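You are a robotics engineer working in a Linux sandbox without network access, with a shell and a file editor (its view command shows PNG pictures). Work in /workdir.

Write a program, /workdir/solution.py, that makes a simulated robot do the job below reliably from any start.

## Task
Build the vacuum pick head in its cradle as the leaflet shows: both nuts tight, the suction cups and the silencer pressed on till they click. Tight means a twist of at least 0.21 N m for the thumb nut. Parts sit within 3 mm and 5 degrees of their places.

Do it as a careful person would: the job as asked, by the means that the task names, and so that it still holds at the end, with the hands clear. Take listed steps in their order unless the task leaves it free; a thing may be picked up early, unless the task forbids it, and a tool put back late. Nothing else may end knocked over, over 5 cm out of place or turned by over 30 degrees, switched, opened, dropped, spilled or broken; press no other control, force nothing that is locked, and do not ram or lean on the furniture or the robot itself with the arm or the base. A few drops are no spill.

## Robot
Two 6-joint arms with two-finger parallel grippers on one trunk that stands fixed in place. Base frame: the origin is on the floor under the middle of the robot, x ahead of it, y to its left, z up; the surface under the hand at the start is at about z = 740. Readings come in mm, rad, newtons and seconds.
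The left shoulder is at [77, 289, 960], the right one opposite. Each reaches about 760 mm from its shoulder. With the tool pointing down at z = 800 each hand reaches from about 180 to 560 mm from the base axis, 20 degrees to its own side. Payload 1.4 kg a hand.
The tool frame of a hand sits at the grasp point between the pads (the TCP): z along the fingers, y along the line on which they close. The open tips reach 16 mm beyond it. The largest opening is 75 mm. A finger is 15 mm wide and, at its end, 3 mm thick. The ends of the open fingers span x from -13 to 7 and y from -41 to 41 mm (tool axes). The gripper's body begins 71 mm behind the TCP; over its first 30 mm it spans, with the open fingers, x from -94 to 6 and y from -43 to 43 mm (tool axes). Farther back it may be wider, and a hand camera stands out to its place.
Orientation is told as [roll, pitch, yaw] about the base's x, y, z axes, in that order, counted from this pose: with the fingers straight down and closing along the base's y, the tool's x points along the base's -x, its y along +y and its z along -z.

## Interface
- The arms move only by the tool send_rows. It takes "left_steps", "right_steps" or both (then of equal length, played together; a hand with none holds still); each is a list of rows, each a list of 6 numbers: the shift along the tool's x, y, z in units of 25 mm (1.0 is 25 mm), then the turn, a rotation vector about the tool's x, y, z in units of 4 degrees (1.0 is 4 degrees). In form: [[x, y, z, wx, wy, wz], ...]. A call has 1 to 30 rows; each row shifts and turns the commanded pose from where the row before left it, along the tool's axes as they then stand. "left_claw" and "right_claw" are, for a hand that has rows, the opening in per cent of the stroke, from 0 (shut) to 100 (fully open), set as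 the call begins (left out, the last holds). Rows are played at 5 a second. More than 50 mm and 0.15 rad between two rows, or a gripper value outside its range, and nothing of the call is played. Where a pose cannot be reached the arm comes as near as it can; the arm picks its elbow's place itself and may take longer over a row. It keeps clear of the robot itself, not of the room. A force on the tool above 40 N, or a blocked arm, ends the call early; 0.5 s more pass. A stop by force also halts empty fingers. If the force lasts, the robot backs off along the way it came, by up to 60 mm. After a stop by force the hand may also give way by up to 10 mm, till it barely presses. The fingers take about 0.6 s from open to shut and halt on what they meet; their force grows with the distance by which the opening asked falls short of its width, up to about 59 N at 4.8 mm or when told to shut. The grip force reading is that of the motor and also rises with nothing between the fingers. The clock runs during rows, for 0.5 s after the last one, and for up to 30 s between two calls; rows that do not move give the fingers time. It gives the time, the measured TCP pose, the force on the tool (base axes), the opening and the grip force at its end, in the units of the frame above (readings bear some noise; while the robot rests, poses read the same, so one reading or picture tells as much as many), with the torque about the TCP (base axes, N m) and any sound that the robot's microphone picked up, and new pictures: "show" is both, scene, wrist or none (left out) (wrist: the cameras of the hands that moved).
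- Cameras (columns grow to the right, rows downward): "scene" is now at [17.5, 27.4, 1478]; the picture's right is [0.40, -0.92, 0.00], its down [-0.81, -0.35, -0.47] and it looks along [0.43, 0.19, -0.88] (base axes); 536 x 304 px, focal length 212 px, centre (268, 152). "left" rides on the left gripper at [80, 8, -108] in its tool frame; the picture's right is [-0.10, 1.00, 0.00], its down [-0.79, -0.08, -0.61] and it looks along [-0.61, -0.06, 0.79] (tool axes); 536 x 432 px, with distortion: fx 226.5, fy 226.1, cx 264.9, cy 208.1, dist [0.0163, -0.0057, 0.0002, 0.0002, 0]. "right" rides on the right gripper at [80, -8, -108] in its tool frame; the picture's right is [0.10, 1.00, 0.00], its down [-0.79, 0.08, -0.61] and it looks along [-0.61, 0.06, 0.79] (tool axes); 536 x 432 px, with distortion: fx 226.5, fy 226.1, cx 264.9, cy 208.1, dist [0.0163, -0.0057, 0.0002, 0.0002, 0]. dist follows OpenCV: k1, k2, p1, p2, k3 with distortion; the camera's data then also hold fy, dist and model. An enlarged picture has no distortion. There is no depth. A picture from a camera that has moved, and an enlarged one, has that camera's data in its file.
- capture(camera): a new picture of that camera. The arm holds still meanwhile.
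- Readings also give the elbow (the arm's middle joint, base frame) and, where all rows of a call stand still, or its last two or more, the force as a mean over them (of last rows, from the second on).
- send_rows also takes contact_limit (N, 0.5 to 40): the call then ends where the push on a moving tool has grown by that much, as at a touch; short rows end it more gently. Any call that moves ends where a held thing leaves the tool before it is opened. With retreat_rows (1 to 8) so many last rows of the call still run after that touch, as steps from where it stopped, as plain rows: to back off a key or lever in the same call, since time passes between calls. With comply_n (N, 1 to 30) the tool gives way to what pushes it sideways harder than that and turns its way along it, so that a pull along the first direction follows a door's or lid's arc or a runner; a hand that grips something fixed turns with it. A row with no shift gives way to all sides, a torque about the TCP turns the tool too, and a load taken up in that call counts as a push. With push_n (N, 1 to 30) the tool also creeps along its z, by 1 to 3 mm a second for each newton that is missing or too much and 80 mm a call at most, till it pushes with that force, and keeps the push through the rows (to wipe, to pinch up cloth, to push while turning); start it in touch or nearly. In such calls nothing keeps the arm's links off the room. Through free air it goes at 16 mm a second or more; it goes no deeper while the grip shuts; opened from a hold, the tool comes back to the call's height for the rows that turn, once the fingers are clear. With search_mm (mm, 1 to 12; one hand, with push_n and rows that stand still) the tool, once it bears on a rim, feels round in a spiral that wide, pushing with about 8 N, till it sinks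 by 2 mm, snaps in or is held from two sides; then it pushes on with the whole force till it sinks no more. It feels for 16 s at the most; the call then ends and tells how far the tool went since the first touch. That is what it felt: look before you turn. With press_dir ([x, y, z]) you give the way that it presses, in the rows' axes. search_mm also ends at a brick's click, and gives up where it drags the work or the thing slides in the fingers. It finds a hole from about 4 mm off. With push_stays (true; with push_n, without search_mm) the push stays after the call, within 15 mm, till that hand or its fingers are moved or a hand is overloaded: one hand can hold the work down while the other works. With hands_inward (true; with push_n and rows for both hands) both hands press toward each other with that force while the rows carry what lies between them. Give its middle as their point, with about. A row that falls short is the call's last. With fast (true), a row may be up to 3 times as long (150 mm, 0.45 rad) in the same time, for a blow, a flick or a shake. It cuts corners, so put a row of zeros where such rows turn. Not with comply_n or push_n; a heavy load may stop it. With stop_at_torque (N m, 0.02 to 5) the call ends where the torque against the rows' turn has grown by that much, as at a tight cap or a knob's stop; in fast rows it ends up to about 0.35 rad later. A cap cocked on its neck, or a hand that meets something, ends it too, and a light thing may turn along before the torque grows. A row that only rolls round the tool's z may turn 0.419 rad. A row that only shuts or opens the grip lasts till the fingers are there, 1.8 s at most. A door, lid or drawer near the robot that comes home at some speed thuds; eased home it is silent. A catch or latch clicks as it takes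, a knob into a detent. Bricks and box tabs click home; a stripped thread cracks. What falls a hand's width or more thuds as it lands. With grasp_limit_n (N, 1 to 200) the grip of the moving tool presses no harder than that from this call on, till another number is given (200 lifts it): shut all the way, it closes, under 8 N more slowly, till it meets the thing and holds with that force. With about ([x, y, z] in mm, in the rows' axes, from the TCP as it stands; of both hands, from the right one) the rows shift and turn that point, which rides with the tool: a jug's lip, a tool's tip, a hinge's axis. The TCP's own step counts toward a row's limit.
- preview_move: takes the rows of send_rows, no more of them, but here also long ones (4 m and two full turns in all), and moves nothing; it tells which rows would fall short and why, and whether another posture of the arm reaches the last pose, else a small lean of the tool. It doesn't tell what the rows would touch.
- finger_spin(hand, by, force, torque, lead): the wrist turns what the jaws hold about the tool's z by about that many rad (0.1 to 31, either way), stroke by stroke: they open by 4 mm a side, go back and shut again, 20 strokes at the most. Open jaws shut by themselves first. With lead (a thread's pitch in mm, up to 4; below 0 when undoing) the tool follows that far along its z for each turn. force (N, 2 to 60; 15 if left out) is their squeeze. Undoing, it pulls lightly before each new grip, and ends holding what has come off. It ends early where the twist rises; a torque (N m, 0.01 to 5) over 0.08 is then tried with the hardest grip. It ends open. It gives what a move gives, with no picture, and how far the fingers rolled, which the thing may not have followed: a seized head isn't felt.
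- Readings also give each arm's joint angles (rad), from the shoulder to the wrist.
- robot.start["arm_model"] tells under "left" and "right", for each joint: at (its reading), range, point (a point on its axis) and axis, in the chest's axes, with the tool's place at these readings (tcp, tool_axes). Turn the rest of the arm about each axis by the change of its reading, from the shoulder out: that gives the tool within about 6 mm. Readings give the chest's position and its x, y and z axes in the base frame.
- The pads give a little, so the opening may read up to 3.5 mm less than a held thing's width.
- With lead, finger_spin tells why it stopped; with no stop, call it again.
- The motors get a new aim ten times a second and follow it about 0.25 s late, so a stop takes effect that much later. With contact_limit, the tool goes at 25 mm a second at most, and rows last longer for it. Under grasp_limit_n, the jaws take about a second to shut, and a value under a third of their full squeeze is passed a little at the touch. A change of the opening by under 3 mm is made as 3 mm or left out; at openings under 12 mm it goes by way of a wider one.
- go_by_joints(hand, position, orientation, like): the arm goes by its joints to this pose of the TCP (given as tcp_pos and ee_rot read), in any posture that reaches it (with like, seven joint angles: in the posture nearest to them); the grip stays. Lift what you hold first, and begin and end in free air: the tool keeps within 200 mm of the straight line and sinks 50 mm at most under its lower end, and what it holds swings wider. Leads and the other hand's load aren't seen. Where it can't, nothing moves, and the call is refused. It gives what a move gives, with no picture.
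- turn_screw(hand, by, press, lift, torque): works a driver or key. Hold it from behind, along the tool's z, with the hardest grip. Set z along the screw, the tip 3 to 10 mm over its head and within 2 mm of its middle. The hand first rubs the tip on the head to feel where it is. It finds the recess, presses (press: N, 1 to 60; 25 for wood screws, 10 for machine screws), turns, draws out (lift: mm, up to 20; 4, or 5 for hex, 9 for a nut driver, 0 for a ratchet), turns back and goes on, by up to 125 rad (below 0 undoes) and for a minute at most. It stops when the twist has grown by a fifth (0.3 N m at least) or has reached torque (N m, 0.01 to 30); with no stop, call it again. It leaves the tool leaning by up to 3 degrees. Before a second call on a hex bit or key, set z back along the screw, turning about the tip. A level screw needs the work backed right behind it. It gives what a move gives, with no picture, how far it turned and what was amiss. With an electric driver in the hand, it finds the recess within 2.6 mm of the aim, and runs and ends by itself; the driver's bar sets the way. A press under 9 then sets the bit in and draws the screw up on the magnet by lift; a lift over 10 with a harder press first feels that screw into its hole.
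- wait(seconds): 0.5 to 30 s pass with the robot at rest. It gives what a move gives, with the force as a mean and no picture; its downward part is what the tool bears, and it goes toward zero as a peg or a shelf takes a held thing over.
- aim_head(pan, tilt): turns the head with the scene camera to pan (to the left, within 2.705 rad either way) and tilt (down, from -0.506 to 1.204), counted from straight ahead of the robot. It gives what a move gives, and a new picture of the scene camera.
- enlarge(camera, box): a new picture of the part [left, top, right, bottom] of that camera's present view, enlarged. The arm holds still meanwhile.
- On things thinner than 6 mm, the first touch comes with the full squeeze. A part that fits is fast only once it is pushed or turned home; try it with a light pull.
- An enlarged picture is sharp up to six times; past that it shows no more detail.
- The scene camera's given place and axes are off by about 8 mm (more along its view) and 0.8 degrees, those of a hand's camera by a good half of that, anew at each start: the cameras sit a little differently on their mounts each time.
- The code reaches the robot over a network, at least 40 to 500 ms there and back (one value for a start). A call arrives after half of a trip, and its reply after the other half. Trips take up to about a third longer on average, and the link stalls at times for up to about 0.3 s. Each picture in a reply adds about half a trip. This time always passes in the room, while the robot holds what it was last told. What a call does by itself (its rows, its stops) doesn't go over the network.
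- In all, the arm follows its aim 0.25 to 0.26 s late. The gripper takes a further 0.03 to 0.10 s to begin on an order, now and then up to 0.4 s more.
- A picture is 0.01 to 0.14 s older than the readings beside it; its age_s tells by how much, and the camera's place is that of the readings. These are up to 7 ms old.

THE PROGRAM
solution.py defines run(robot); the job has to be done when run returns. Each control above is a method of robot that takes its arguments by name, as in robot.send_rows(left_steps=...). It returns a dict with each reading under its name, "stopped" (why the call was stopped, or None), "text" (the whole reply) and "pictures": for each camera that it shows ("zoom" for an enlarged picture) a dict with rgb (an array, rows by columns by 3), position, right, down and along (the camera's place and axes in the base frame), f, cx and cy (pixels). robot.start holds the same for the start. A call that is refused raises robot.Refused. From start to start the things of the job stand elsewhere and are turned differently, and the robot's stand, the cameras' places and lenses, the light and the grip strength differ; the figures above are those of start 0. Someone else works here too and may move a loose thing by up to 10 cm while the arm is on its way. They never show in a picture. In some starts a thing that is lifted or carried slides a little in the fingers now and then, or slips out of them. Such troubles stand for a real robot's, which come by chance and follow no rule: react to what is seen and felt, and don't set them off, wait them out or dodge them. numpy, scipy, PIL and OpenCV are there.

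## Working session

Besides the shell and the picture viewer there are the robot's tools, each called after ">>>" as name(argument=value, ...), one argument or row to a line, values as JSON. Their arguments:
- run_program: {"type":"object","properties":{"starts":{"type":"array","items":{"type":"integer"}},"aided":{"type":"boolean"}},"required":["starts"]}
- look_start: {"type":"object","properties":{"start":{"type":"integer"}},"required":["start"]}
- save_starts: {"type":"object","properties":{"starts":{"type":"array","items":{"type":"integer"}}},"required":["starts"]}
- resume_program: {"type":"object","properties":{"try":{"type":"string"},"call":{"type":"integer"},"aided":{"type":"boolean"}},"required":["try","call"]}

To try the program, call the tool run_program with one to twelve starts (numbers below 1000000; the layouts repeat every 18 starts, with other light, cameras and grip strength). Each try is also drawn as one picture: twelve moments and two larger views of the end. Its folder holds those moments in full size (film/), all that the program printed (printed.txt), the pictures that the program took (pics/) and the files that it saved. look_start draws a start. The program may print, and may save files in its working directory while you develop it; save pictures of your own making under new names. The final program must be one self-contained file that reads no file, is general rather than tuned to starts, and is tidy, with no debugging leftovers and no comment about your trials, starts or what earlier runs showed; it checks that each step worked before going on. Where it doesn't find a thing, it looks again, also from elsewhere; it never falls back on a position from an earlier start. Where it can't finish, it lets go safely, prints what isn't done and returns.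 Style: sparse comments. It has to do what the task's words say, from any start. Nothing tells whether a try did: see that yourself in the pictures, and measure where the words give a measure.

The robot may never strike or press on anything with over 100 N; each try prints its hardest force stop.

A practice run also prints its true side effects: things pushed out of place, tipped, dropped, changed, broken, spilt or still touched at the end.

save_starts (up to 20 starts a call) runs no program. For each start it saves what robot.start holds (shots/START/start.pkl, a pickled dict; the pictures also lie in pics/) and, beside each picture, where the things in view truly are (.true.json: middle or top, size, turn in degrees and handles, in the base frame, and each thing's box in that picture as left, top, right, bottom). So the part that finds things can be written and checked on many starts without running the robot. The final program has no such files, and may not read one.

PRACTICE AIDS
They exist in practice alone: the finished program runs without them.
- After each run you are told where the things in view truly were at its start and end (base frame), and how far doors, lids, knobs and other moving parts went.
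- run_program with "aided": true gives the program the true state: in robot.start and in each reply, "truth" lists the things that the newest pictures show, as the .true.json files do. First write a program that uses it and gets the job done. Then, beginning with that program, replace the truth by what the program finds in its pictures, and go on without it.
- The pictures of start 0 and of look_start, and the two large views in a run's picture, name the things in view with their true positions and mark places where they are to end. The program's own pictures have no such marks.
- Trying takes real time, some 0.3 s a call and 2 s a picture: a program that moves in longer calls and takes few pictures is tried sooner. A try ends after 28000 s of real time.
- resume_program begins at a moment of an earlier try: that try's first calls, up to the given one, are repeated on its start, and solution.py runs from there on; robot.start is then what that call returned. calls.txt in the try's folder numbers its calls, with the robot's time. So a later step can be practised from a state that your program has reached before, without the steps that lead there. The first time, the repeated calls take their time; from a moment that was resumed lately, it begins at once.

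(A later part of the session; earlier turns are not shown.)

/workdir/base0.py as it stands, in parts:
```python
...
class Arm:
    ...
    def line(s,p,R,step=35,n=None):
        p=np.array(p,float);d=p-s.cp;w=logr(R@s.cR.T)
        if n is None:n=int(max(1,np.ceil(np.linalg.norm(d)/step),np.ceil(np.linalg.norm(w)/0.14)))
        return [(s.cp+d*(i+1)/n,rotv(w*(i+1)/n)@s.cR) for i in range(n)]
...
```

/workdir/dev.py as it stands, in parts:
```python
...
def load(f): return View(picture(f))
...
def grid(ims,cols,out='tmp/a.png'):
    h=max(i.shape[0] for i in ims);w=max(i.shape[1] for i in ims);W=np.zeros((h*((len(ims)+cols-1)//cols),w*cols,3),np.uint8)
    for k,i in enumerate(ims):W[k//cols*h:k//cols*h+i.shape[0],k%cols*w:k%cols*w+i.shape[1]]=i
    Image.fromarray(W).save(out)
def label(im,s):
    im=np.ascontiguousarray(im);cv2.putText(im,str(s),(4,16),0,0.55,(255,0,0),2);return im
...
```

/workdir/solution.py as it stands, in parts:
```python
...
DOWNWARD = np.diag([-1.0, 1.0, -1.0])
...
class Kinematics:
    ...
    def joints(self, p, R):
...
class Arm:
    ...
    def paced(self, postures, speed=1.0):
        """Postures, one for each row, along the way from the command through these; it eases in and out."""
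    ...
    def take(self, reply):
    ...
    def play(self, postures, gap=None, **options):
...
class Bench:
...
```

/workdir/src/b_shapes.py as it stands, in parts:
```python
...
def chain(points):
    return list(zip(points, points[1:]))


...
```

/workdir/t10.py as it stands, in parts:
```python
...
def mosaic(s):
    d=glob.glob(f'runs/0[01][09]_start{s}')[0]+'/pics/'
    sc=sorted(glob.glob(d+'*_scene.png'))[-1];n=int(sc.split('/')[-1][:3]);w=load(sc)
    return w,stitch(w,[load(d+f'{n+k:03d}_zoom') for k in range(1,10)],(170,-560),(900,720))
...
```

```bash
cd /workdir; cat src/e_arm.py src/f_bench.py
```

```text
# ---------------------------------------------------------------- arms

STROKE = 75.0


class Failed(Exception):
    pass


def hand_parts(p, R, gap):
    fingers = [Thing("finger", p + R[:, 1] * s * gap / 2, R * [1, s, 1]) for s in (1, -1)]
    return fingers + [Thing("palm", p, R)]


def skin(shape, steps):
    """Points on a shape's surface, with a spacing for each solid."""
    points = [shape.corners]
    for v, step in zip(shape.solids, steps):
        for a, b, c in v[ConvexHull(v).simplices]:
            n = int(max(norm(b - a), norm(c - a), norm(c - b)) / step * 1.5) + 1
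            w = lattice(range(n + 1), range(n + 1)) / n
            P = a + w[w.sum(1) <= 1] @ [b - a, c - a]
            points.append(P[np.unique((P / step).round(), axis=0, return_index=True)[1]])
    return np.vstack(points)


FINGER_SKIN = skin(SHAPES["finger"], (4, 7, 14))
BODY_SKIN = np.vstack([skin(SHAPES["palm"], (20, 40)), skin(SHAPES["camera"], (9, 12))])


def hand_skin(gap):
    finger = FINGER_SKIN + EY * gap / 2
    return np.vstack([finger, finger * [1, -1, 1], BODY_SKIN])


class Arm:
    """One arm: its readings, its command, and a learnt model of where the hand truly is."""
    LAG = np.array([5, 13, 11, 6, 4, 6]) * 1e-3
    RUN_UP = np.array([24, 30, 46, 30, 22, 45]) * 1e-3

    def __init__(self, robot, side):
        self.robot, self.side = robot, side
        self.kin = Kinematics(side, robot.start["arm_model"][side]["range"])
        self.samples, self.weights = [], None
        self.held, self.grip = None, None
        self.sounds = ""
        self.read(robot.start)
        self.command = self.reading
        view = View(robot.start["pictures"][side])
        self.lens = view.f, view.centre, view.size
        self.mount = (view.p - self.reading[0]) @ self.reading[1], self.reading[1].T @ view.R

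    def read(self, reply):
        side = self.side
        self.reading = (np.array(reply[side + "_tcp_pos"], float),
                        Rotation.from_euler("xyz", reply[side + "_ee_rot"]).as_matrix() @ DOWNWARD)
        self.q = self.kin.joints(*self.reading)
        self.gap = reply[side + "_finger_gap"]
        self.force = np.array(reply.get(side + "_mean force", reply[side + "_force"]), float)

    def features(self, q):
        """How joint offsets and offsets of the hand and of the map would displace the hand, each by its spread."""
        p, R = self.kin.pose(q)
        moved, turned_ = self.kin.pose((q[:, None] + 1e-4 * np.eye(6)).reshape(-1, 6))
        spin = turn_of(turned_ @ np.repeat(R, 6, 0).transpose(0, 2, 1))
        J = np.c_[moved - np.repeat(p, 6, 0), spin].reshape(-1, 6, 6).transpose(0, 2, 1) * 1e4
        F = np.zeros((len(q), 6, 19))
        F[:, :, :6] = J * 2.5 * DEG
        F[:, :3, 6:9], F[:, 3:, 9:12] = 8 * R, 1.5 * DEG * R
        F[:, :3, 12:15] = np.diag([10, 10, 8])
        F[:, :3, 15:18] = 6 * about(UP, -q[:, 0] * self.kin.mirror[1])
        F[:, :, 18] = J[:, :, 1] * norm(flat(p - self.kin.base))[:, None] / 400 * DEG
        return F

    def kernel(self, a, b):
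        near = np.exp(-0.5 * (norm(a[:, None] - b) / 0.35) ** 2) + 0.3 * np.exp(-norm(a[:, None] - b) / 0.12)
        local = np.diag([1.2, 1.2, 1.2, 0.35 * DEG, 0.35 * DEG, 0.35 * DEG]) ** 2
        return self.features(a).reshape(-1, 19) @ self.features(b).reshape(-1, 19).T + np.kron(near, local)

    def learn(self, p, R):
        """Takes in where the hand was seen to be at the present reading."""
        error = np.r_[p - self.reading[0], turn_of(R @ self.reading[1].T)]
        self.samples = [s for s in self.samples if norm(s[0] - self.q) > 0.12][-40:] + [(self.q, error)]
        q, errors = (np.array(a) for a in zip(*self.samples))
        noise = np.outer(np.r_[np.ones(len(q) - 1), 0.05], [0.8] * 3 + [0.3 * DEG] * 3).ravel()
        self.weights = q, np.linalg.solve(self.kernel(q, q) + np.diag(noise ** 2), errors.ravel())

    def error(self, q):
        if self.weights is None:
            return np.zeros(q.shape)
        return (self.kernel(q.reshape(-1, 6), self.weights[0]) @ self.weights[1]).reshape(q.shape)

    def pose(self, q=None):
        q = self.q if q is None else q
        (p, R), e = self.kin.pose(q), self.error(q)
        return p + e[..., :3], turn(e[..., 3:]) @ R

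    def solve(self, p, R):
        """The joint readings at which the hand truly has this pose."""
        q = self.kin.joints(p, R)
        for _ in range(4 if q.ndim == 1 else 2):
            e = self.error(q)
            q = self.kin.joints(p - e[..., :3], turn(-e[..., 3:]) @ R)
        return q

    @property
    def aim(self):
        return self.kin.joints(*self.command)

    def rows(self, postures):
        rows = []
        for p, R in zip(*self.kin.pose(np.array(postures))):
            p0, R0 = self.command
            rows.append(np.r_[(p - p0) @ R0 / 25, turn_of(R0.T @ R) / (4 * DEG)].round(6).tolist())
            self.command = p, R
        return rows

    def paced(self, postures, speed=1.0):
        """Postures, one for each row, along the way from the command through these; it eases in and out."""
        way = np.vstack([np.linspace(a, b, 24) for a, b in chain([self.aim] + list(postures))])
        p, R = self.kin.pose(way)
        length = np.maximum(norm(np.diff(p, axis=0)) / 46, norm(turn_of(R[1:] @ R[:-1].transpose(0, 2, 1))) / 0.14)
        length = np.r_[0, np.cumsum(length / speed + 1e-9)]
        for n in range(1, 400):
            k = np.arange(n)
            pace = np.minimum(1, 0.25 + 0.35 * np.minimum(k, n - 1 - k))
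            if pace.sum() >= length[-1]:
                break
        return list(np.stack([np.interp(np.cumsum(pace) / pace.sum() * length[-1], length, j) for j in way.T], 1))

    def take(self, reply):
        self.read(reply)
        self.stopped = reply["stopped"]
        if "commanded pose is now the measured" in reply["text"]:
            self.command = self.reading
        if self.held is not None:
            self.carry(*self.pose())
        return reply

    def carry(self, p, R):
        self.held.p, self.held.R = p + R @ self.grip[0], R @ self.grip[1]

    def hold(self, thing):
        p, R = self.pose()
        self.held, self.grip = thing, ((thing.p - p) @ R, R.T @ thing.R)

    def play(self, postures, gap=None, **options):
        if gap is not None:
            options[self.side + "_claw"] = float(np.clip(100 * gap / STROKE, 0, 100))
        for k in range(0, len(postures), 30):
            before = self.command
            try:
                reply = self.take(self.robot.send_rows(**{self.side + "_steps": self.rows(postures[k:k + 30])}, **options))
            except self.robot.Refused as refusal:
                self.command = before
                raise Failed(f"a move was refused: {refusal}")
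            if self.stopped:
                break
        return reply

    def run_up(self, p, R, way=UP, lift=8.0, bias=None, gap=None):
        """Comes down to a pose so that every joint ends moving a known way, which makes friction's share repeat."""
        q, above = self.solve(p, R), self.solve(p + lift * way, R)
        sense = np.sign(q - above)
        idle = np.abs(q - above) < [0.002, 0, 0, 0, 0.002, 0.002]
        sense[idle] = np.array([1, 0, 0, 0, 1, 1])[idle]
        bias = -sense * self.LAG if bias is None else bias
        start = above - sense * self.RUN_UP
        self.play(self.paced([start - bias]) + [above - bias, (above + q) / 2 - bias, q - bias], gap)
        return self.q - self.aim

    def view(self, picture):
        view, (p, R) = View(picture), self.pose()
        view.p, view.R = p + R @ self.mount[0], R @ self.mount[1]
        return view

    def picture(self):
        return self.view(self.robot.capture(camera=self.side)["pictures"][self.side])

    def close_up(self, P, margin):
        """An enlarged picture of these points."""
        (p, R), (f, centre, size) = self.pose(), self.lens
        X = ((np.reshape(P, (-1, 3)) - p) @ R - self.mount[0]) @ self.mount[1]
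        box_ = framing(X, margin, f, centre, size)
        return self.view(self.robot.enlarge(camera=self.side, box=box_)["pictures"]["zoom"])


def framing(X, margin, f, centre, size):
    depth = np.maximum(X[:, 2:], 20)
    lo, hi = (centre + f * (X[:, :2] - margin) / depth).min(0), (centre + f * (X[:, :2] + margin) / depth).max(0)
    half = size * np.clip(((hi - lo) / size).max(), 1 / 6, 0.9) / 2
    middle = np.clip((lo + hi) / 2, half, size - half)
    return [int(v) for v in np.r_[middle - half, middle + half]]


# ---------------------------------------------------------------- the bench: map, looking and moving

class Bench:
    AREA = (np.array([100.0, -430.0]), np.array([790.0, 720.0]))

    def __init__(self, robot):
        self.robot = robot
        self.arms = self.left, self.right = Arm(robot, "left"), Arm(robot, "right")
        self.things = [Thing("stand", [0, 0, 0])]
        self.built = []

    def all(self, *kinds):
        return [t for t in self.things if t.kind in kinds]

    def blockers(self, arm=None):
        things = [t for t in self.things if t.kind != "mat"]
        return things + [part for a in self.arms for part in hand_parts(*a.pose(), a.gap)]

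    def distance(self, P, ignore=(), limit=30.0):
        """Distance of points from everything on the bench, up to a limit."""
        d = np.minimum(P[:, 2] - TABLE, limit)
        for t in self.things:
            if t in ignore:
                continue
            corners = t.world(t.shape.corners)
            i = np.flatnonzero(P[:, 2] < corners[:, 2].max() + limit)
            i = i[((P[i] > corners.min(0) - limit) & (P[i] < corners.max(0) + limit)).all(1)]
            if len(i):
                d[i] = np.minimum(d[i], t.shape.distance(t.local(P[i])))
            if t.kind == "basket":
                d = np.minimum(d, P[:, 1] - corners[:, 1].min() - 10)   # the wall runs along its far side
        return d

    def clearance(self, points, p, R, ignore=(), limit=30.0):
        """For each pose, the least distance of these points of the tool frame."""
        parts = np.array_split(np.arange(len(p)), len(p) // 100 + 1)
        return np.concatenate([self.distance((points @ R[i].transpose(0, 2, 1) + p[i, None]).reshape(-1, 3), ignore, limit)
                               .reshape(len(i), len(points)).min(1) for i in parts])

    def route(self, arm, goal, gap):
        """Postures that lead to the goal well clear of everything."""
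        points = hand_skin(max(gap or 0, arm.gap))
        if arm.held is not None:
            points = np.vstack([points, skin(arm.held.shape, (10,)) @ arm.grip[1].T + arm.grip[0]])
        ends = np.array([arm.q, goal])
        p, R = arm.pose(ends)
        room = self.clearance(points, p, R, [arm.held])
        radius = norm(flat(p - arm.kin.base))[:, None]
        inward = flat(arm.kin.base - p) / radius * (radius > 400) + EX * (p[:, :1] < 290)
        best = None
        for height, draw in [(0, 0)] + [(h, d) for h in (820, 850, 880, 915, 950) for d in (0, 0.4, 1.0)]:
            rise = np.maximum(height - p[:, 2:], 0)
            vias = list(arm.solve(p + rise * (UP + draw * inward), R)) + [goal]
            way = np.vstack([np.linspace(a, b, 3 + int(norm(b - a) / 0.05)) for a, b in chain([arm.q] + vias)])
            if arm.kin.margin(way).min() < min(0.02, arm.kin.margin(ends).min() - 0.005):
                continue
            at, turned_ = arm.pose(way)
            need = np.minimum(22, (room - 1 + 0.3 * norm(at[:, None] - p)).min(1))
            spare = (self.clearance(points, at, turned_, [arm.held]) - need).min()
            if best is None or spare > best[0]:
                best = spare, vias
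            if spare >= 0:
                break
        if best is None or best[0] < -12:
            raise Failed(f"no clear way for the {arm.side} arm")
        return best[1]

    def travel(self, arm, goal, gap=None, speed=1.0):
        arm.play(arm.paced(self.route(arm, goal, gap), speed), gap)
        if arm.stopped:
            raise Failed(arm.stopped)

    def together(self, goals):
        ways = [arm.paced([goal]) for arm, goal in zip(self.arms, goals)]
        n = max(map(len, ways))
        ways = [way + way[-1:] * (n - len(way)) for way in ways]
        for k in range(0, n, 30):
            reply = self.robot.send_rows(**{a.side + "_steps": a.rows(way[k:k + 30]) for a, way in zip(self.arms, ways)})
            for arm in self.arms:
                arm.take(reply)
            if reply["stopped"]:
                raise Failed(reply["stopped"])

    def calibrate(self, arm):
        """Finds the camera's place on the hand from the open fingertips."""
        p, R = arm.pose()
        fingers = hand_parts(p, R, arm.gap)[:2]
        view = arm.close_up([f.world([0, 0, 6]) for f in fingers], 20)
        mount = Freedom([view], p, [6, 6, 6, 0.006, 0.006, 0.009], view.R)
        snap(view, fingers, [], mount, [16, 16, 20, 0, 0, 0], 1.3)
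        if refine([view], fingers, [], [mount], 1.5, 5) < 0.6:
            raise Failed(f"the {arm.side} fingers were not seen")
        arm.mount = (view.p - p) @ R, R.T @ view.R

    def locate(self, arm, view=None):
        """Finds where the hand truly is by fitting the map to its camera's picture."""
        view = view or arm.picture()
        p, R = arm.pose()
        start = view.p, view.R
        marks = [t for t in self.things if t.kind not in ("stand", "basket", "stem") and t is not arm.held]
        known = arm.weights is not None
        best = None
        for wide in ((0, 1, 2) if known else (2,)):
            view.p, view.R = start
            hand = hand_parts(p, R, arm.gap) + ([arm.held.copy()] if arm.held is not None else [])
            blockers = hand + self.all("stand", "basket", "stem")
            spread = [(4, 0.025), (8, 0.05), (15, 0.1)][wide]
            free = Freedom([view] + hand, p, [spread[0]] * 3 + [spread[1]] * 3)
            compact = [t for t in marks if t.kind not in ("mat", "leaflet")]
            step = (view.p[2] - MAT) / 75
            if wide == 2:
                snap(view, compact, blockers, free, [0, 0, 0, 0.17, 0.17, 0.14], step)
            if wide:
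                snap(view, compact, blockers, free, [14, 14, 8, 0, 0, 0.04], step * 0.7)
            refine([view], compact, blockers, [free], step * 1.6, 4)
            match = refine([view], marks, blockers, [free], step * 1.4, 4)
            shares = [t.match for t in compact if t.seen > 8]
            score = (match + np.mean(shares)) / 2 if shares else 0.0
            if best is None or score > best[0]:
                best = score, view.p, view.R, hand[2]
            if score > 0.76:
                break
        score, view.p, view.R, palm = best
        if score > 0.55:
            arm.learn(palm.p, palm.R)
            if arm.held is not None:
                arm.carry(*arm.pose())
        else:
            view.p, view.R = start
        view.score = score
        return view

    def overview(self):
        """The whole bench from above, with both arms raised out of the picture."""
        self.together([np.array([a, -0.1, 1.5, 0.5, np.pi / 2, 0]) for a in (-0.25, 0.05)])
        wide = View(self.robot.aim_head(pan=0.0, tilt=1.1)["pictures"]["scene"])
        tiles = []
        for P in lattice([285, 480, 675], [-225, 145, 515], [MAT]):
            X = (P + lattice([-95, 95], [-160, 160], [0]) - wide.p) @ wide.R
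            box_ = framing(X, 4, wide.f, wide.centre, wide.size)
            tiles.append(View(self.robot.enlarge(camera="scene", box=box_)["pictures"]["zoom"]))
        return stitch(wide, tiles, (170, -560), (900, 760)), wide

    def gather(self, view, area, kinds=tuple(SMALL)):
        """Adds the small parts that are still missing from the map."""
        for group in ([k for k in kinds if k in HUES], [k for k in kinds if k not in HUES]):
            found = [f for k in group if len(self.all(k)) < SMALL[k]
                     for f in find_small(view, k, self.blockers() + self.all("mat"), area, SMALL[k] - len(self.all(k)))]
            for score, thing in distinct(view, found):
                if score > (0.33 if thing.kind in HUES else 0.22) and len(self.all(thing.kind)) < SMALL[thing.kind]:
                    self.things.append(thing)

    def home(self, arm):
        return arm.kin.joints(np.array([330, 330 if arm is self.left else -270, 950.0]), about(EY, -0.1) @ DOWNWARD)

    def survey(self):
        view, wide = self.overview()
        for arm in self.arms:
            self.calibrate(arm)
        self.things = find_fixtures(view, wide)
        self.gather(view, self.AREA)
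        self.together([self.home(arm) for arm in self.arms])
        for arm in self.arms:
            view = self.locate(arm)
            print(arm.side, view.score, arm.samples)
```

```bash
cd /workdir; cat dev.py; cat exp.py; ls runs
```

```text
import glob,json,pickle,sys,time,os
from PIL import Image
for _f in sorted(glob.glob('/workdir/src/[a-z]_*.py')): exec(compile(open(_f).read(),_f,'exec'))
np.set_printoptions(suppress=True,linewidth=200,precision=3)
def picture(f):
    f=f[:-4] if f.endswith('.png') else f
    d=json.load(open(f+'.json'));d['rgb']=np.array(Image.open(f+'.png').convert('RGB'));return d
def load(f): return View(picture(f))
def rpy(r): return Rotation.from_euler('xyz',r).as_matrix()@DOWNWARD
def draw(view,things,blockers=(),k=1,spacing=4,col=(255,0,255)):
    im=cv2.resize(view.rgb,None,fx=k,fy=k,interpolation=cv2.INTER_CUBIC if k>=1 else cv2.INTER_AREA)
    if things:
      for u,v in view.project(outline(view,things,blockers,spacing/k)[0]): cv2.circle(im,(int(((u+.5)*k-.5)*16),int(((v+.5)*k-.5)*16)),7,col,-1,cv2.LINE_AA,4)
    return im
def grid(ims,cols,out='tmp/a.png'):
    h=max(i.shape[0] for i in ims);w=max(i.shape[1] for i in ims);W=np.zeros((h*((len(ims)+cols-1)//cols),w*cols,3),np.uint8)
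    for k,i in enumerate(ims):W[k//cols*h:k//cols*h+i.shape[0],k%cols*w:k%cols*w+i.shape[1]]=i
    Image.fromarray(W).save(out)
def label(im,s):
    im=np.ascontiguousarray(im);cv2.putText(im,str(s),(4,16),0,0.55,(255,0,0),2);return im
def truth(s):
    th={}
    for c in ['scene','left','right']:
        for t in json.load(open(f'shots/{s%18}/pics/000_{c}.true.json'))['things']: th[(t['name'],tuple(t['centre']))]=t
    return list(th.values())
NAMES={'build cradle':'cradle','carrier bar':'bar','vacuum manifold':'manifold','clamp plate':'plate','bronze filter':'filter','cup stem':'stem','venturi cartridge':'cartridge','suction cup':'cup','thumb nut':'nut','silencer':'silencer'}
def rundir(s): return sorted(glob.glob(f'runs/*_start{s}'))[-1]
def fitshape(kind,make,x,cases,iters=4,reach=0.8,free=None,prior=0.5,quiet=False):
    """cases: (views,things,blockers,freedom_maker). Joint fit of shape parameters with poses eliminated."""
    x=np.array(x,float);free=list(range(len(x))) if free is None else free
    for it in range(iters):
        S=make(x);Sd=[make(x+1e-4*np.eye(len(x))[k]) for k in free];SHAPES[kind]=S;n=len(free);A=np.eye(n)*prior;b=np.zeros(n);ms=[]
        for views,things,blockers,fr in cases:
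            for t in things:t.shape=SHAPES[t.kind]
            F=fr() if callable(fr) else fr
            ms.append(refine(views,things,blockers,F,reach,2));Js=[];es=[]
            for v in views:
                for t in things:
                    eye=t.local(v.p);P0,T=t.shape.edges(eye);P=t.world(P0);i=unhidden(v,P,list(things)+list(blockers));i=i[norm(T[i])>0]
                    if not len(i):continue
                    P=P[i];T=T[i]@t.R.T;uv,nn=normals(v,P,unit(T));sc=np.median(v.scale(P));L=max(2,reach*sc);s,g=nearest_edges(v,uv,nn,L)
                    G=np.stack([((v.project(P+0.01*e)-uv)*nn).sum(1)*100 for e in np.eye(3)],1);J=np.zeros((len(P),n))
                    if t.kind==kind:
                        for k,Sk in enumerate(Sd):
                            Q=Sk.edges(eye)[0]
                            if len(Q)==len(P0):J[:,k]=(((Q-P0)[i]@t.R.T)*G).sum(1)*1e4
                    J=np.hstack([J]+[((t in f.members)-(v in f.members))*np.c_[G,np.cross(P-f.centre,G)]@f.basis for f in F])
                    w=np.sqrt(g/(g+4)*(g>1.5)*np.minimum(1,norm(T)*sc/3))/(1+(s/(0.5*L))**2)/np.hypot(.6,.25*sc);Js.append(J*w[:,None]);es.append(s*w)
            if not Js:continue
            J=np.vstack(Js);e=np.concatenate(es);H=J.T@J;h=J.T@e;h[n:]-=np.concatenate([f.used for f in F]);K=H[:n,n:]@np.linalg.inv(H[n:,n:]+np.eye(len(h)-n))
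            A+=H[:n,:n]-K@H[n:,:n];b+=h[:n]-K@h[n:]
        x[free]+=np.linalg.solve(A,b)
    SHAPES[kind]=make(x)
    for c in cases:
        for t in c[1]:t.shape=SHAPES[t.kind]
    if not quiet:print(kind,x.round(2).tolist(),'sd',np.sqrt(np.diag(np.linalg.inv(A))).round(2),'match',np.round([np.min(ms),np.mean(ms)],2))
    return x
import pickle,time
np.set_printoptions(suppress=True,linewidth=200,precision=2)
def run(robot):
    b=Bench(robot);t0=time.time();b.survey();print('survey',time.time()-t0);print([(t.kind,t.p.round()) for t in b.things])
    a=b.left;cr=b.all('cradle')[0]
    for x,yaw,pitch in ((0,-0.4,0),(118,-1.5,0),(-118,0.8,0),(60,-0.5,-0.5)):
        p=cr.world([x,0,85]);R=about(UP,yaw)@about(EY,pitch)@DOWNWARD
        b.travel(a,a.solve(p+15*UP,R),30);p0,R0=a.pose();t0=time.time();v=b.locate(a);p1,R1=a.pose();print('loc',round(v.score,2),p1-p0,np.degrees(turn_of(R1@R0.T)),round(time.time()-t0,1))
        bias=None
        for k in range(7):
            if k in(3,5):p=p+[0.8,-0.6,0]
            bias=a.run_up(p,R,bias=bias);p0,R0=a.pose();keep=(list(a.samples),a.weights)
            v=b.locate(a);p1,R1=a.pose()
            if k:a.samples,a.weights=keep
            print(k,'read err',p0-p,np.degrees(turn_of(R0@R.T)),'bias',(bias*1e3).round(),'vis',p1-p0,np.degrees(turn_of(R1@R0.T)),a.stopped)
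    print(' '*3000)
002_start1
003_start12
004_start17
005_start12
005_start17
006_start12
006_start17
007_start16
007_start17
007_start2
007_start8
008_start12
009_start18
009_start19
009_start20
009_start21
009_start22
009_start23
009_start24
009_start25
009_start26
009_start27
009_start28
009_start29
010_start30
010_start31
010_start32
010_start33
010_start34
010_start35
011_start12
012_start4
012_start6
```

View /workdir/start0/pics/000_scene.png

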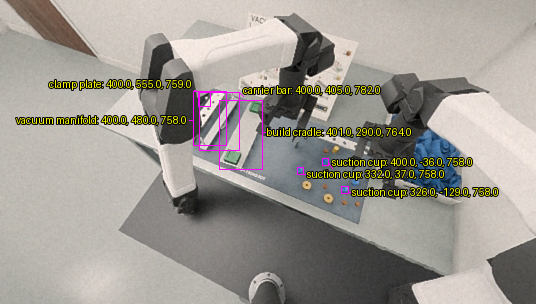

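```bash
cd /workdir; cat t10.py; echo ------; cat t12.py; ls runs/012_start4 runs/012_start4/pics | head -40; cat runs/012_start4/calls.txt | head -30; python -c "
import json
d=json.load(open('shots/0/pics/000_scene.true.json'))
for t in d['things']: print(t)
print([k for k in d])"
```

```text
from dev import *
def mosaic(s):
    d=glob.glob(f'runs/0[01][09]_start{s}')[0]+'/pics/'
    sc=sorted(glob.glob(d+'*_scene.png'))[-1];n=int(sc.split('/')[-1][:3]);w=load(sc)
    return w,stitch(w,[load(d+f'{n+k:03d}_zoom') for k in range(1,10)],(170,-560),(900,720))
if __name__=='__main__':
  out={}
  for s in range(18,36):
    t0=time.time();w,v=mosaic(s);seg=straight_edges(v);B=[Thing('stand',[0,0,0])];txt=''
    for kind in('manifold','plate','cradle','bar','rack','mat','leaflet','basket'):
        t=find_long(v,seg,kind,B)
        if t is None:txt+=f' {kind} NONE';continue
        if kind=='manifold':
            d=(MAT-t.p[2])*w.R[:,2]/w.R[2,2];v.p=v.p+d;w.p=w.p+d;t.p+=d
        txt+=f' {kind[:3]} {t.p.round().astype(int).tolist()} {fit_of(v,t,B):.2f}';B.append(t)
    print(s%18,txt.replace(', ',','),round(time.time()-t0,1));v.blurred={};out[s]=(w,v,B)
  pickle.dump(out,open('tmp/surv.pkl','wb'))
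  grid([draw(out[s][1],out[s][2],k=.55,spacing=2) for s in (18,25,27,32)],2)
------
from t10 import *
out={}
for s in map(int,sys.argv[2:]):
    t0=time.time();w,v=mosaic(s);B=find_fixtures(v,w);t1=time.time();txt='';C=[]
    for kind,n in SMALL.items():
        if kind!='stem':C+=find_small(v,kind,B,((180,-420),(780,700)),n)
    C=distinct(C)
    B+=[t for k,n in SMALL.items() for q,t in [c for c in C if c[1].kind==k][:n] if q>.35];t2=time.time()
    S=find_small(v,'stem',B,((180,-420),(780,700)),4);C+=S;B+=[t for q,t in S[:4] if q>.35]
    for k,n in SMALL.items():txt+=f' {k[:3]} '+','.join(f'{q*100:.0f}'+(f'/{np.degrees(np.arccos(t.axis[2])):.0f}' if t.axis[2]<.99 else '') for q,t in [c for c in C if c[1].kind==k][:n+1])
    print(s%18,txt,np.diff([t0,t1,t2,time.time()]).round(),flush=True);v.blurred={};pickle.dump((w,v,B),open(f'tmp/map{s}.pkl','wb'))
runs/012_start4:
calls.txt
film
film.png
pics
printed.txt
solution.py

runs/012_start4/pics:
000_left.json
000_left.png
000_right.json
000_right.png
000_scene.json
000_scene.png
002_scene.json
002_scene.png
003_zoom.json
003_zoom.png
004_zoom.json
004_zoom.png
005_zoom.json
005_zoom.png
006_zoom.json
006_zoom.png
007_zoom.json
007_zoom.png
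008_zoom.json
008_zoom.png
009_zoom.json
009_zoom.png
010_zoom.json
010_zoom.png
011_zoom.json
011_zoom.png
013_zoom.json
013_zoom.png
014_zoom.json
014_zoom.png
017_left.json
1 3.3 s send_rows
2 5.0 s aim_head
3 5.7 s enlarge
4 6.3 s enlarge
5 6.8 s enlarge
6 7.4 s enlarge
7 7.9 s enlarge
8 8.4 s enlarge
9 9.0 s enlarge
10 9.4 s enlarge
11 10.0 s enlarge
12 12.2 s enlarge
13 13.0 s enlarge
14 43.4 s send_rows
15 43.8 s capture
16 44.7 s capture
17 47.5 s send_rows
18 47.9 s capture
19 50.8 s send_rows
20 51.1 s capture
21 54.5 s send_rows
22 54.8 s capture
23 58.2 s send_rows
24 58.6 s capture
25 62.2 s send_rows
26 62.6 s capture
27 66.0 s send_rows
28 66.3 s capture
29 69.8 s send_rows
30 70.2 s capture
{'name': 'build cradle', 'centre': [401.0, 290.0, 764.0], 'size': [300.0, 90.0, 36.0], 'yaw': -176.0, 'tilt': 0, 'foot_top_z': [746.0, 782.0], 'box': [219, 100, 262, 169]}
{'name': 'carrier bar', 'centre': [400.0, 405.0, 782.0], 'size': [270.0, 50.0, 72.0], 'yaw': 0.0, 'tilt': 0, 'foot_top_z': [746.0, 818.0], 'box': [199, 92, 239, 150]}
{'name': 'vacuum manifold', 'centre': [400.0, 480.0, 758.0], 'size': [270.0, 44.0, 24.0], 'yaw': 0.0, 'tilt': 0, 'foot_top_z': [746.0, 770.0], 'box': [193, 91, 226, 145]}
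{'name': 'clamp plate', 'centre': [400.0, 555.0, 759.0], 'size': [270.0, 44.0, 8.0], 'yaw': 0.0, 'tilt': 0, 'foot_top_z': [755.0, 763.0], 'box': [198, 91, 210, 106]}
{'name': 'bronze filter', 'centre': [297.0, -184.0, 751.0], 'size': [14.0, 14.0, 10.0], 'yaw': -43.0, 'tilt': 0, 'foot_top_z': [746.0, 756.0]}
{'name': 'cup stem', 'centre': [534.0, 110.0, 770.0], 'size': [14.0, 14.0, 49.0], 'yaw': -61.0, 'tilt': 0, 'foot_top_z': [746.0, 795.0]}
{'name': 'bronze filter', 'centre': [450.0, -27.0, 751.0], 'size': [14.0, 14.0, 10.0], 'yaw': 81.0, 'tilt': 0, 'foot_top_z': [746.0, 756.0]}
{'name': 'cup stem', 'centre': [544.0, 144.0, 770.0], 'size': [14.0, 14.0, 49.0], 'yaw': -159.0, 'tilt': 0, 'foot_top_z': [746.0, 795.0]}
{'name': 'bronze filter', 'centre': [284.0, -142.0, 751.0], 'size': [14.0, 14.0, 10.0], 'yaw': -58.0, 'tilt': 0, 'foot_top_z': [746.0, 756.0]}
{'name': 'cup stem', 'centre': [478.0, 63.0, 770.0], 'size': [14.0, 14.0, 49.0], 'yaw': 165.0, 'tilt': 0, 'foot_top_z': [746.0, 795.0]}
{'name': 'bronze filter', 'centre': [313.0, -65.0, 751.0], 'size': [14.0, 14.0, 10.0], 'yaw': -93.0, 'tilt': 0, 'foot_top_z': [746.0, 756.0]}
{'name': 'cup stem', 'centre': [422.0, 83.0, 770.0], 'size': [14.0, 14.0, 49.0], 'yaw': 42.0, 'tilt': 0, 'foot_top_z': [746.0, 795.0]}
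{'name': 'venturi cartridge', 'centre': [546.0, -142.0, 769.0], 'size': [18.0, 18.0, 47.0], 'yaw': -9.0, 'tilt': 0, 'foot_top_z': [746.0, 793.0]}
{'name': 'suction cup', 'centre': [332.0, 37.0, 758.0], 'size': [20.0, 20.0, 24.0], 'yaw': 96.0, 'tilt': 0, 'foot_top_z': [746.0, 770.0], 'box': [297, 167, 303, 174]}
{'name': 'suction cup', 'centre': [326.0, -129.0, 758.0], 'size': [20.0, 20.0, 24.0], 'yaw': -148.0, 'tilt': 0, 'foot_top_z': [746.0, 770.0], 'box': [341, 186, 348, 193]}
{'name': 'suction cup', 'centre': [400.0, -36.0, 758.0], 'size': [20.0, 20.0, 24.0], 'yaw': -79.0, 'tilt': 0, 'foot_top_z': [746.0, 770.0], 'box': [322, 158, 328, 165]}
['time_s', 'things']
```

```bash
cd /workdir; export OMP_NUM_THREADS=1 OPENBLAS_NUM_THREADS=1; cat > t20.py <<'E'
from t10 import *
ims=[]
for s in range(18,36):
    w,v=mosaic(s);im=v.rgb[130:,:]
    ims.append(label(cv2.resize(im,None,fx=.42,fy=.42,interpolation=cv2.INTER_AREA),s%18))
grid(ims[:9],3,'tmp/a.png');grid(ims[9:],3,'tmp/b.png')
E
python t20.py
```

```text
(no output)
```

View /workdir/tmp/a.png

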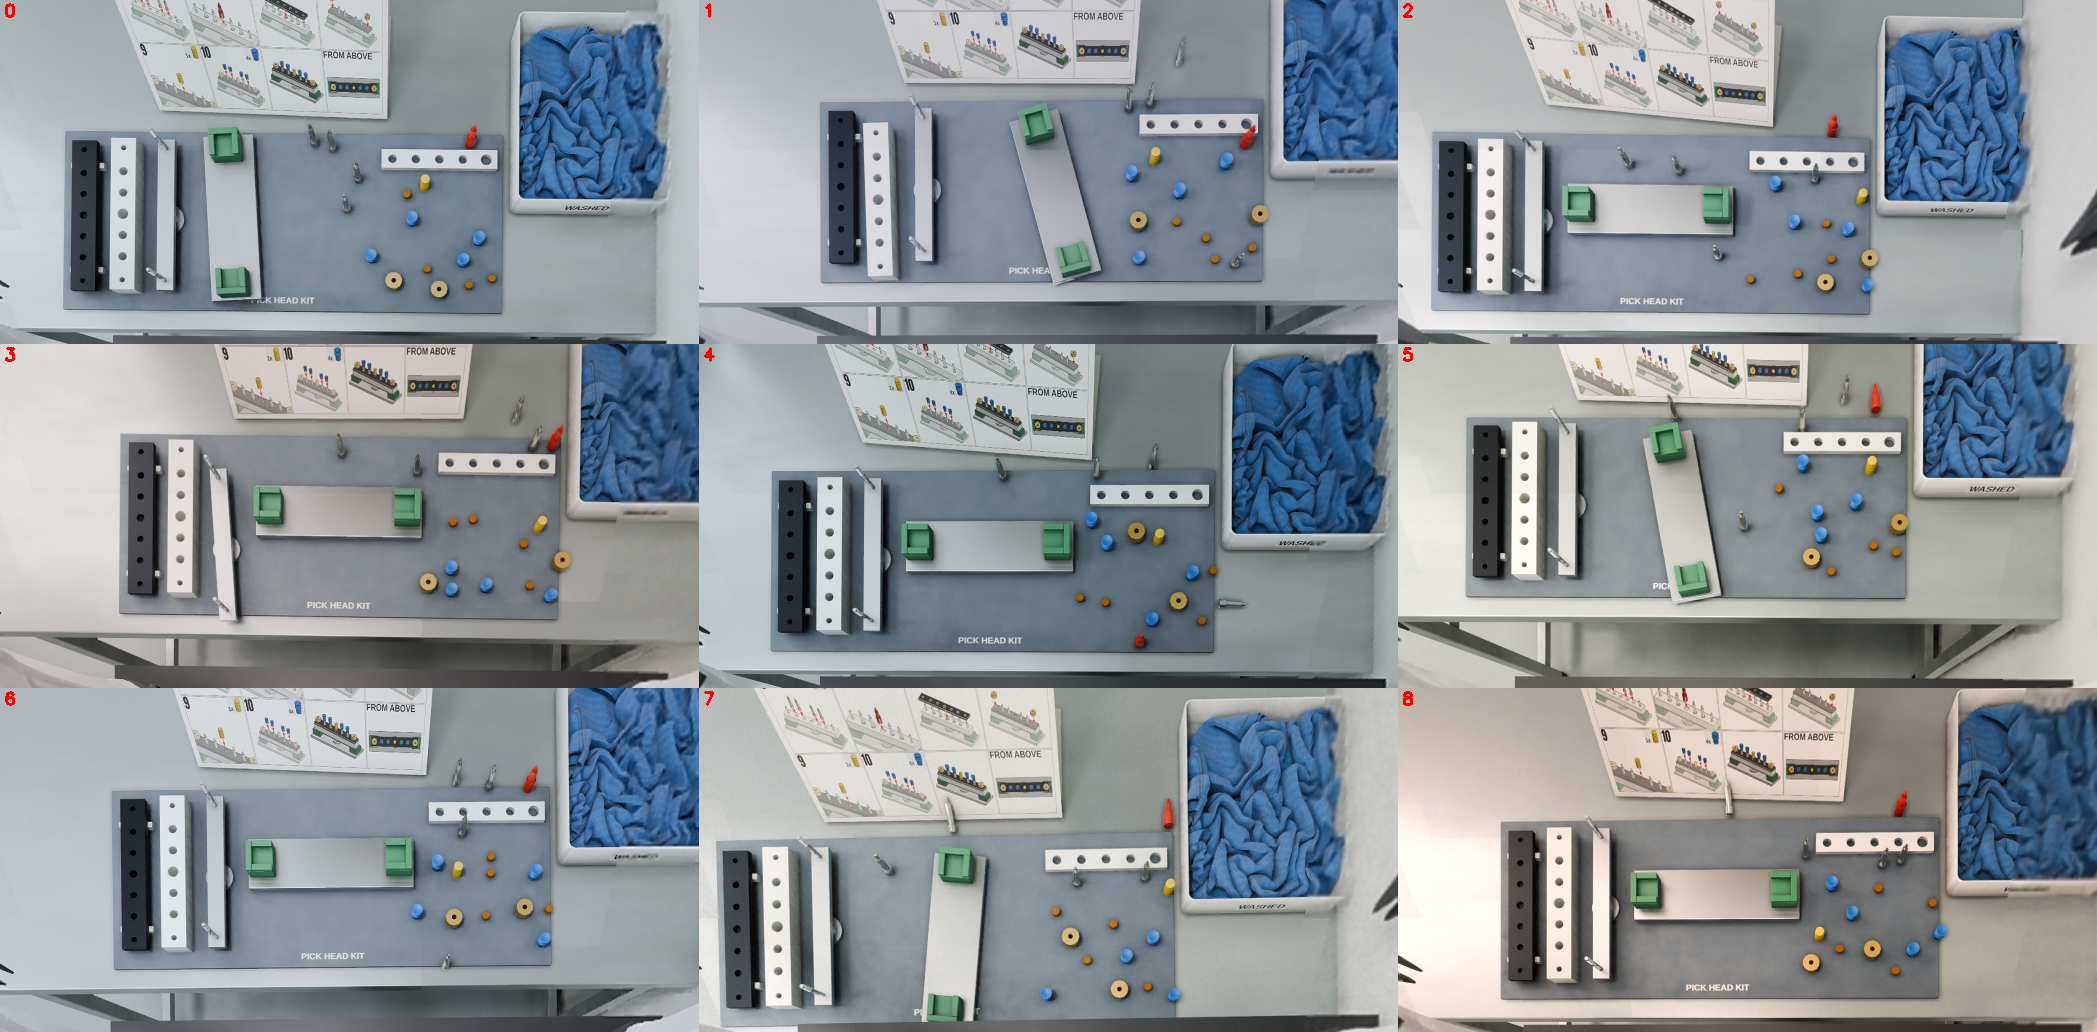

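View /workdir/tmp/b.png

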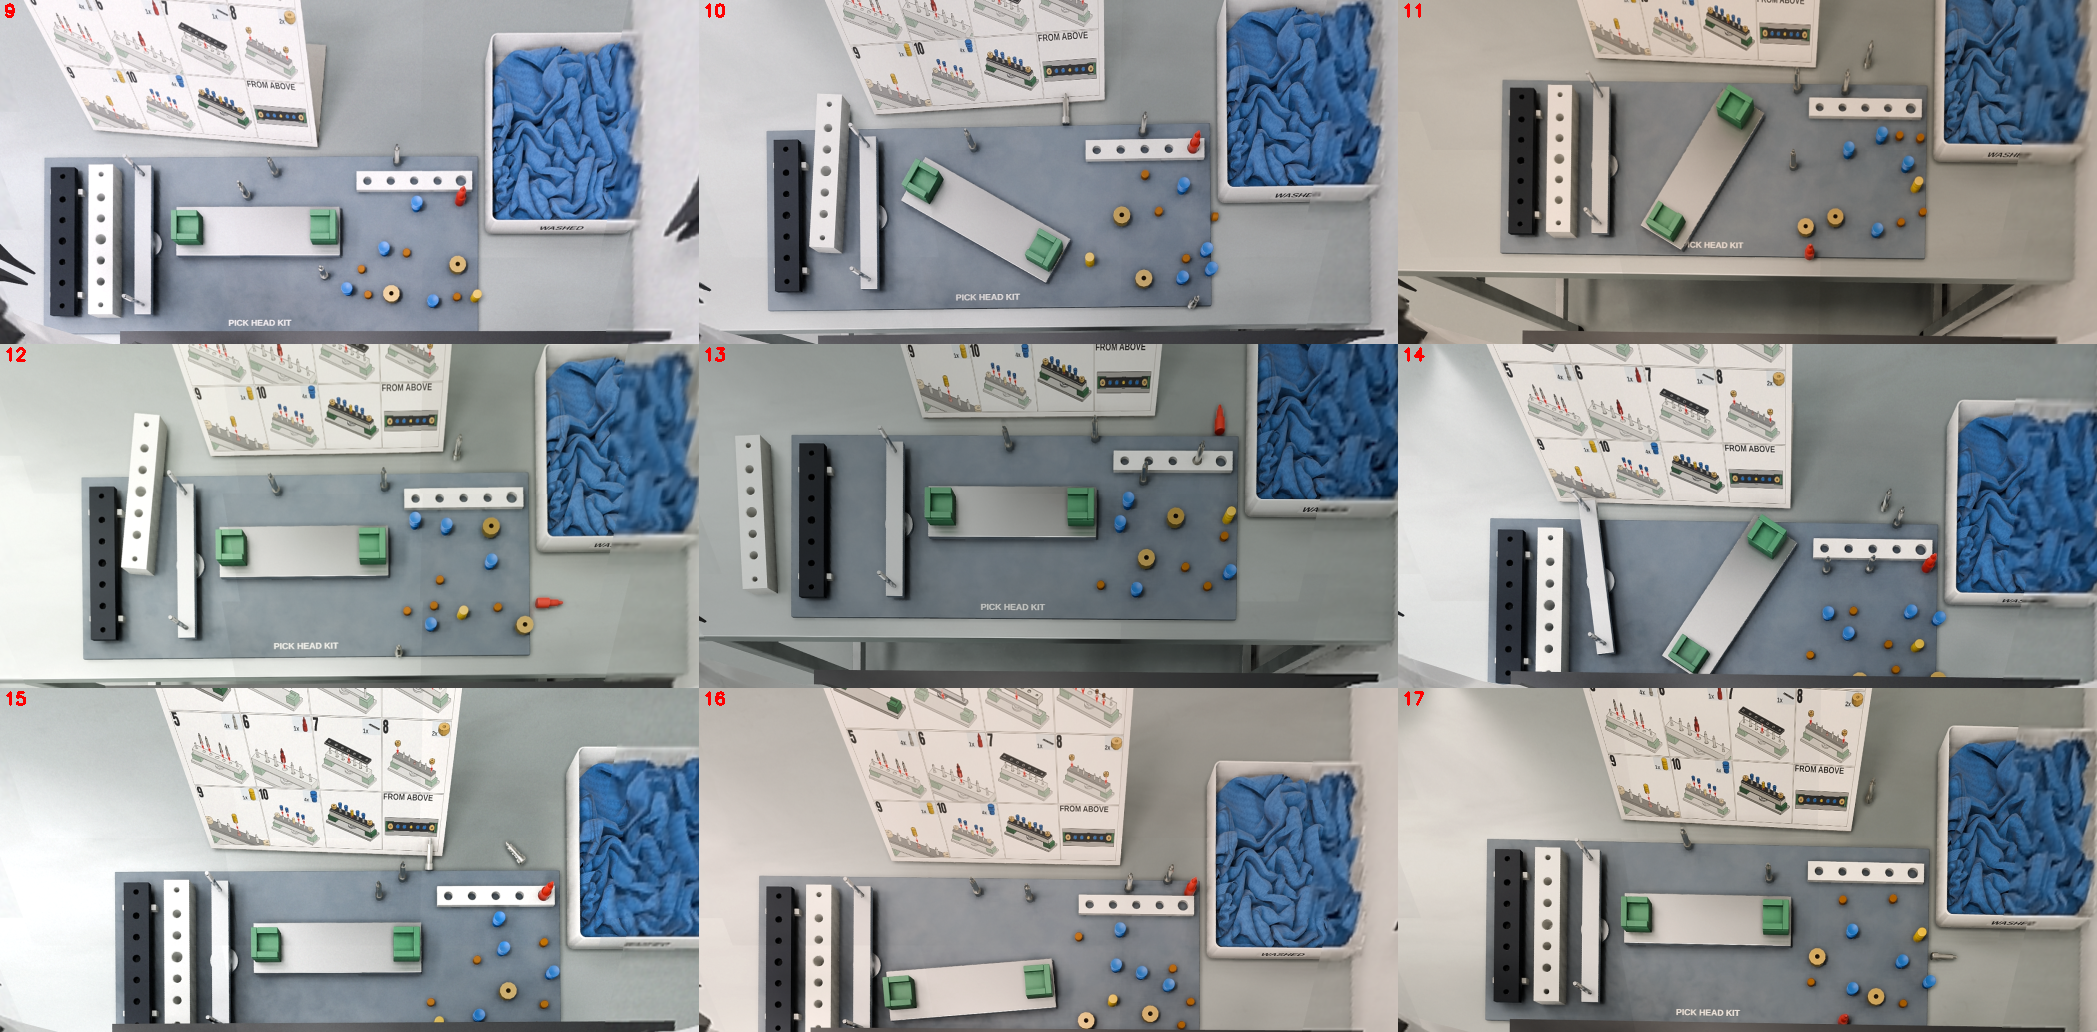

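```bash
cd /workdir; cat > exp.py <<'E'
import pickle,time
def run(robot):
    b=Bench(robot);a=b.left;log=[]
    for p in ([430,200,900.],[300,250,900.]):
        q0=a.kin.joints(np.array(p),DOWNWARD);a.play(a.paced([q0]))
        seq=list(np.arange(10,41,5))+list(np.arange(42,49,2))+list(np.arange(44,9,-4))+list(np.arange(10,-9,-2))+list(np.arange(-4,31,4))+list(np.arange(29,37,1))
        for s in seq:
            a.play([q0+s*1e-3]);log.append((a.aim-q0,a.q-q0,a.force))
        for k in range(2):
            a.take(robot.wait(seconds=2));log.append((a.aim-q0,a.q-q0,a.force))
    pickle.dump(log,open('log.pkl','wb'))
    print(' '*3000)
E
cat src/*.py exp.py > solution.py
```

```text
(no output)
```

>>> run_program(
  starts=[0,2],
  aided=true,
)

```text
start 0: the program ran to its end; ended at 106 s after 100 calls; force stops 0; side effects: none; picture: runs/013_start0/film.png
truly, at the start (base frame, mm): build cradle middle [401.0, 290.0, 764.0], turned -176.0 degrees; carrier bar middle [400.0, 405.0, 782.0], turned 0.0 degrees; vacuum manifold middle [400.0, 480.0, 758.0], turned 0.0 degrees; clamp plate middle [400.0, 555.0, 759.0], turned 0.0 degrees; bronze filter middle [297.0, -184.0, 751.0], turned -43.0 degrees; cup stem middle [534.0, 110.0, 770.0], turned -61.0 degrees; bronze filter middle [450.0, -27.0, 751.0], turned 81.0 degrees; cup stem middle [544.0, 144.0, 770.0], turned -159.0 degrees; bronze filter middle [284.0, -142.0, 751.0], turned -58.0 degrees; cup stem middle [478.0, 63.0, 770.0], turned 165.0 degrees; bronze filter middle [313.0, -65.0, 751.0], turned -93.0 degrees; cup stem middle [422.0, 83.0, 770.0], turned 42.0 degrees; venturi cartridge middle [546.0, -142.0, 769.0], turned -9.0 degrees; suction cup middle [332.0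, 37.0, 758.0], turned 96.0 degrees; suction cup middle [326.0, -129.0, 758.0], turned -148.0 degrees; suction cup middle [400.0, -36.0, 758.0], turned -79.0 degrees
truly, at the end (base frame, mm): build cradle middle [401.0, 290.0, 764.0], turned -176.0 degrees; carrier bar middle [400.0, 405.0, 782.0], turned 0.0 degrees; vacuum manifold middle [400.0, 480.0, 758.0], turned 0.0 degrees; clamp plate middle [400.0, 555.0, 759.0], turned 0.0 degrees; bronze filter middle [297.0, -184.0, 751.0], turned -43.0 degrees; cup stem middle [534.0, 110.0, 770.0], turned -61.0 degrees; bronze filter middle [450.0, -27.0, 751.0], turned 81.0 degrees; cup stem middle [544.0, 144.0, 770.0], turned -159.0 degrees; bronze filter middle [284.0, -142.0, 751.0], turned -58.0 degrees; cup stem middle [478.0, 63.0, 770.0], turned 165.0 degrees; bronze filter middle [313.0, -65.0, 751.0], turned -93.0 degrees; cup stem middle [422.0, 83.0, 770.0], turned 42.0 degrees; venturi cartridge middle [546.0, -142.0, 769.0], turned -9.0 degrees; suction cup middle [332.0, 37.0, 758.0], turned 96.0 degrees; suction cup middle [326.0, -129.0, 758.0], turned -148.0 degrees; suction cup middle [400.0, -36.0, 758.0], turned -79.0 degrees

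start 2: the program ran to its end; ended at 94 s after 100 calls; force stops 0; side effects: none; picture: runs/013_start2/film.png
truly, at the start (base frame, mm): build cradle middle [420.0, 250.0, 764.0], turned -90.0 degrees; carrier bar middle [400.0, 455.0, 782.0], turned 0.0 degrees; vacuum manifold middle [400.0, 530.0, 758.0], turned 0.0 degrees; clamp plate middle [400.0, 605.0, 759.0], turned 0.0 degrees; bronze filter middle [306.0, -20.0, 751.0], turned 164.0 degrees; cup stem middle [505.0, 292.0, 770.0], turned -135.0 degrees; bronze filter middle [334.0, -82.0, 751.0], turned 85.0 degrees; cup stem middle [494.0, 200.0, 770.0], turned -90.0 degrees; bronze filter middle [400.0, -72.0, 751.0], turned 57.0 degrees; cup stem middle [482.0, -50.0, 770.0], turned 7.0 degrees; bronze filter middle [295.0, 67.0, 751.0], turned -105.0 degrees; cup stem middle [337.0, 127.0, 770.0], turned 53.0 degrees; venturi cartridge middle [575.0, -83.0, 763.0], turned -127.0 degrees; suction cup middle [467.0, 22.0, 758.0], turned -1.0 degrees; suction cup middle [385.0, -111.0, 758.0], turned 135.0 degrees; suction cup middle [282.0, -147.0, 758.0], turned 115.0 degrees
truly, at the end (base frame, mm): build cradle middle [420.0, 250.0, 764.0], turned -90.0 degrees; carrier bar middle [400.0, 455.0, 782.0], turned 0.0 degrees; vacuum manifold middle [400.0, 530.0, 758.0], turned 0.0 degrees; clamp plate middle [400.0, 605.0, 759.0], turned 0.0 degrees; bronze filter middle [306.0, -20.0, 751.0], turned 164.0 degrees; cup stem middle [505.0, 292.0, 770.0], turned -135.0 degrees; bronze filter middle [334.0, -82.0, 751.0], turned 85.0 degrees; cup stem middle [494.0, 200.0, 770.0], turned -90.0 degrees; bronze filter middle [400.0, -72.0, 751.0], turned 57.0 degrees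; cup stem middle [482.0, -50.0, 770.0], turned 7.0 degrees; bronze filter middle [295.0, 67.0, 751.0], turned -105.0 degrees; cup stem middle [337.0, 127.0, 770.0], turned 53.0 degrees; venturi cartridge middle [575.0, -83.0, 763.0], turned -127.0 degrees; suction cup middle [467.0, 22.0, 758.0], turned -1.0 degrees; suction cup middle [385.0, -111.0, 758.0], turned 135.0 degrees; suction cup middle [282.0, -147.0, 758.0], turned 115.0 degrees
```

```bash
cd /workdir; python -c "import matplotlib; print(matplotlib.__version__)"; find runs/013_start0 -name '*.pkl'; cat > t21.py <<'E'
from dev import *
ims=[]
for s in (0,2):
  L=pickle.load(open(glob.glob(f'runs/013_start{s}/**/log.pkl',recursive=True)[0],'rb'))
  for part in (L[:49],L[49:]):
    c=np.array([l[0] for l in part])*1e3;q=np.array([l[1] for l in part])*1e3
    for j in range(6):
        im=np.full((240,260,3),255,np.uint8)
        f=lambda x,y:(int(50+4*x),int(200-4*y))
        for g in range(-10,51,10):cv2.line(im,f(g,-10),f(g,50),(225,)*3);cv2.line(im,f(-10,g),f(50,g),(225,)*3)
        cv2.line(im,f(-10,-10),f(50,50),(150,)*3)
        pts=[f(x,y) for x,y in zip(c[:,j],q[:,j])]
        for u,v in chain(pts):cv2.line(im,u,v,(0,0,255),1,cv2.LINE_AA);cv2.circle(im,v,2,(255,0,0),-1)
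        ims.append(label(im,f'{s} J{j+1}'))
grid(ims,6)
E
python t21.py
```

```text
runs/013_start0/log.pklTraceback (most recent call last):
  File "<string>", line 1, in <module>
    import matplotlib; print(matplotlib.__version__)
    ^^^^^^^^^^^^^^^^^
ModuleNotFoundError: No module named 'matplotlib'
```

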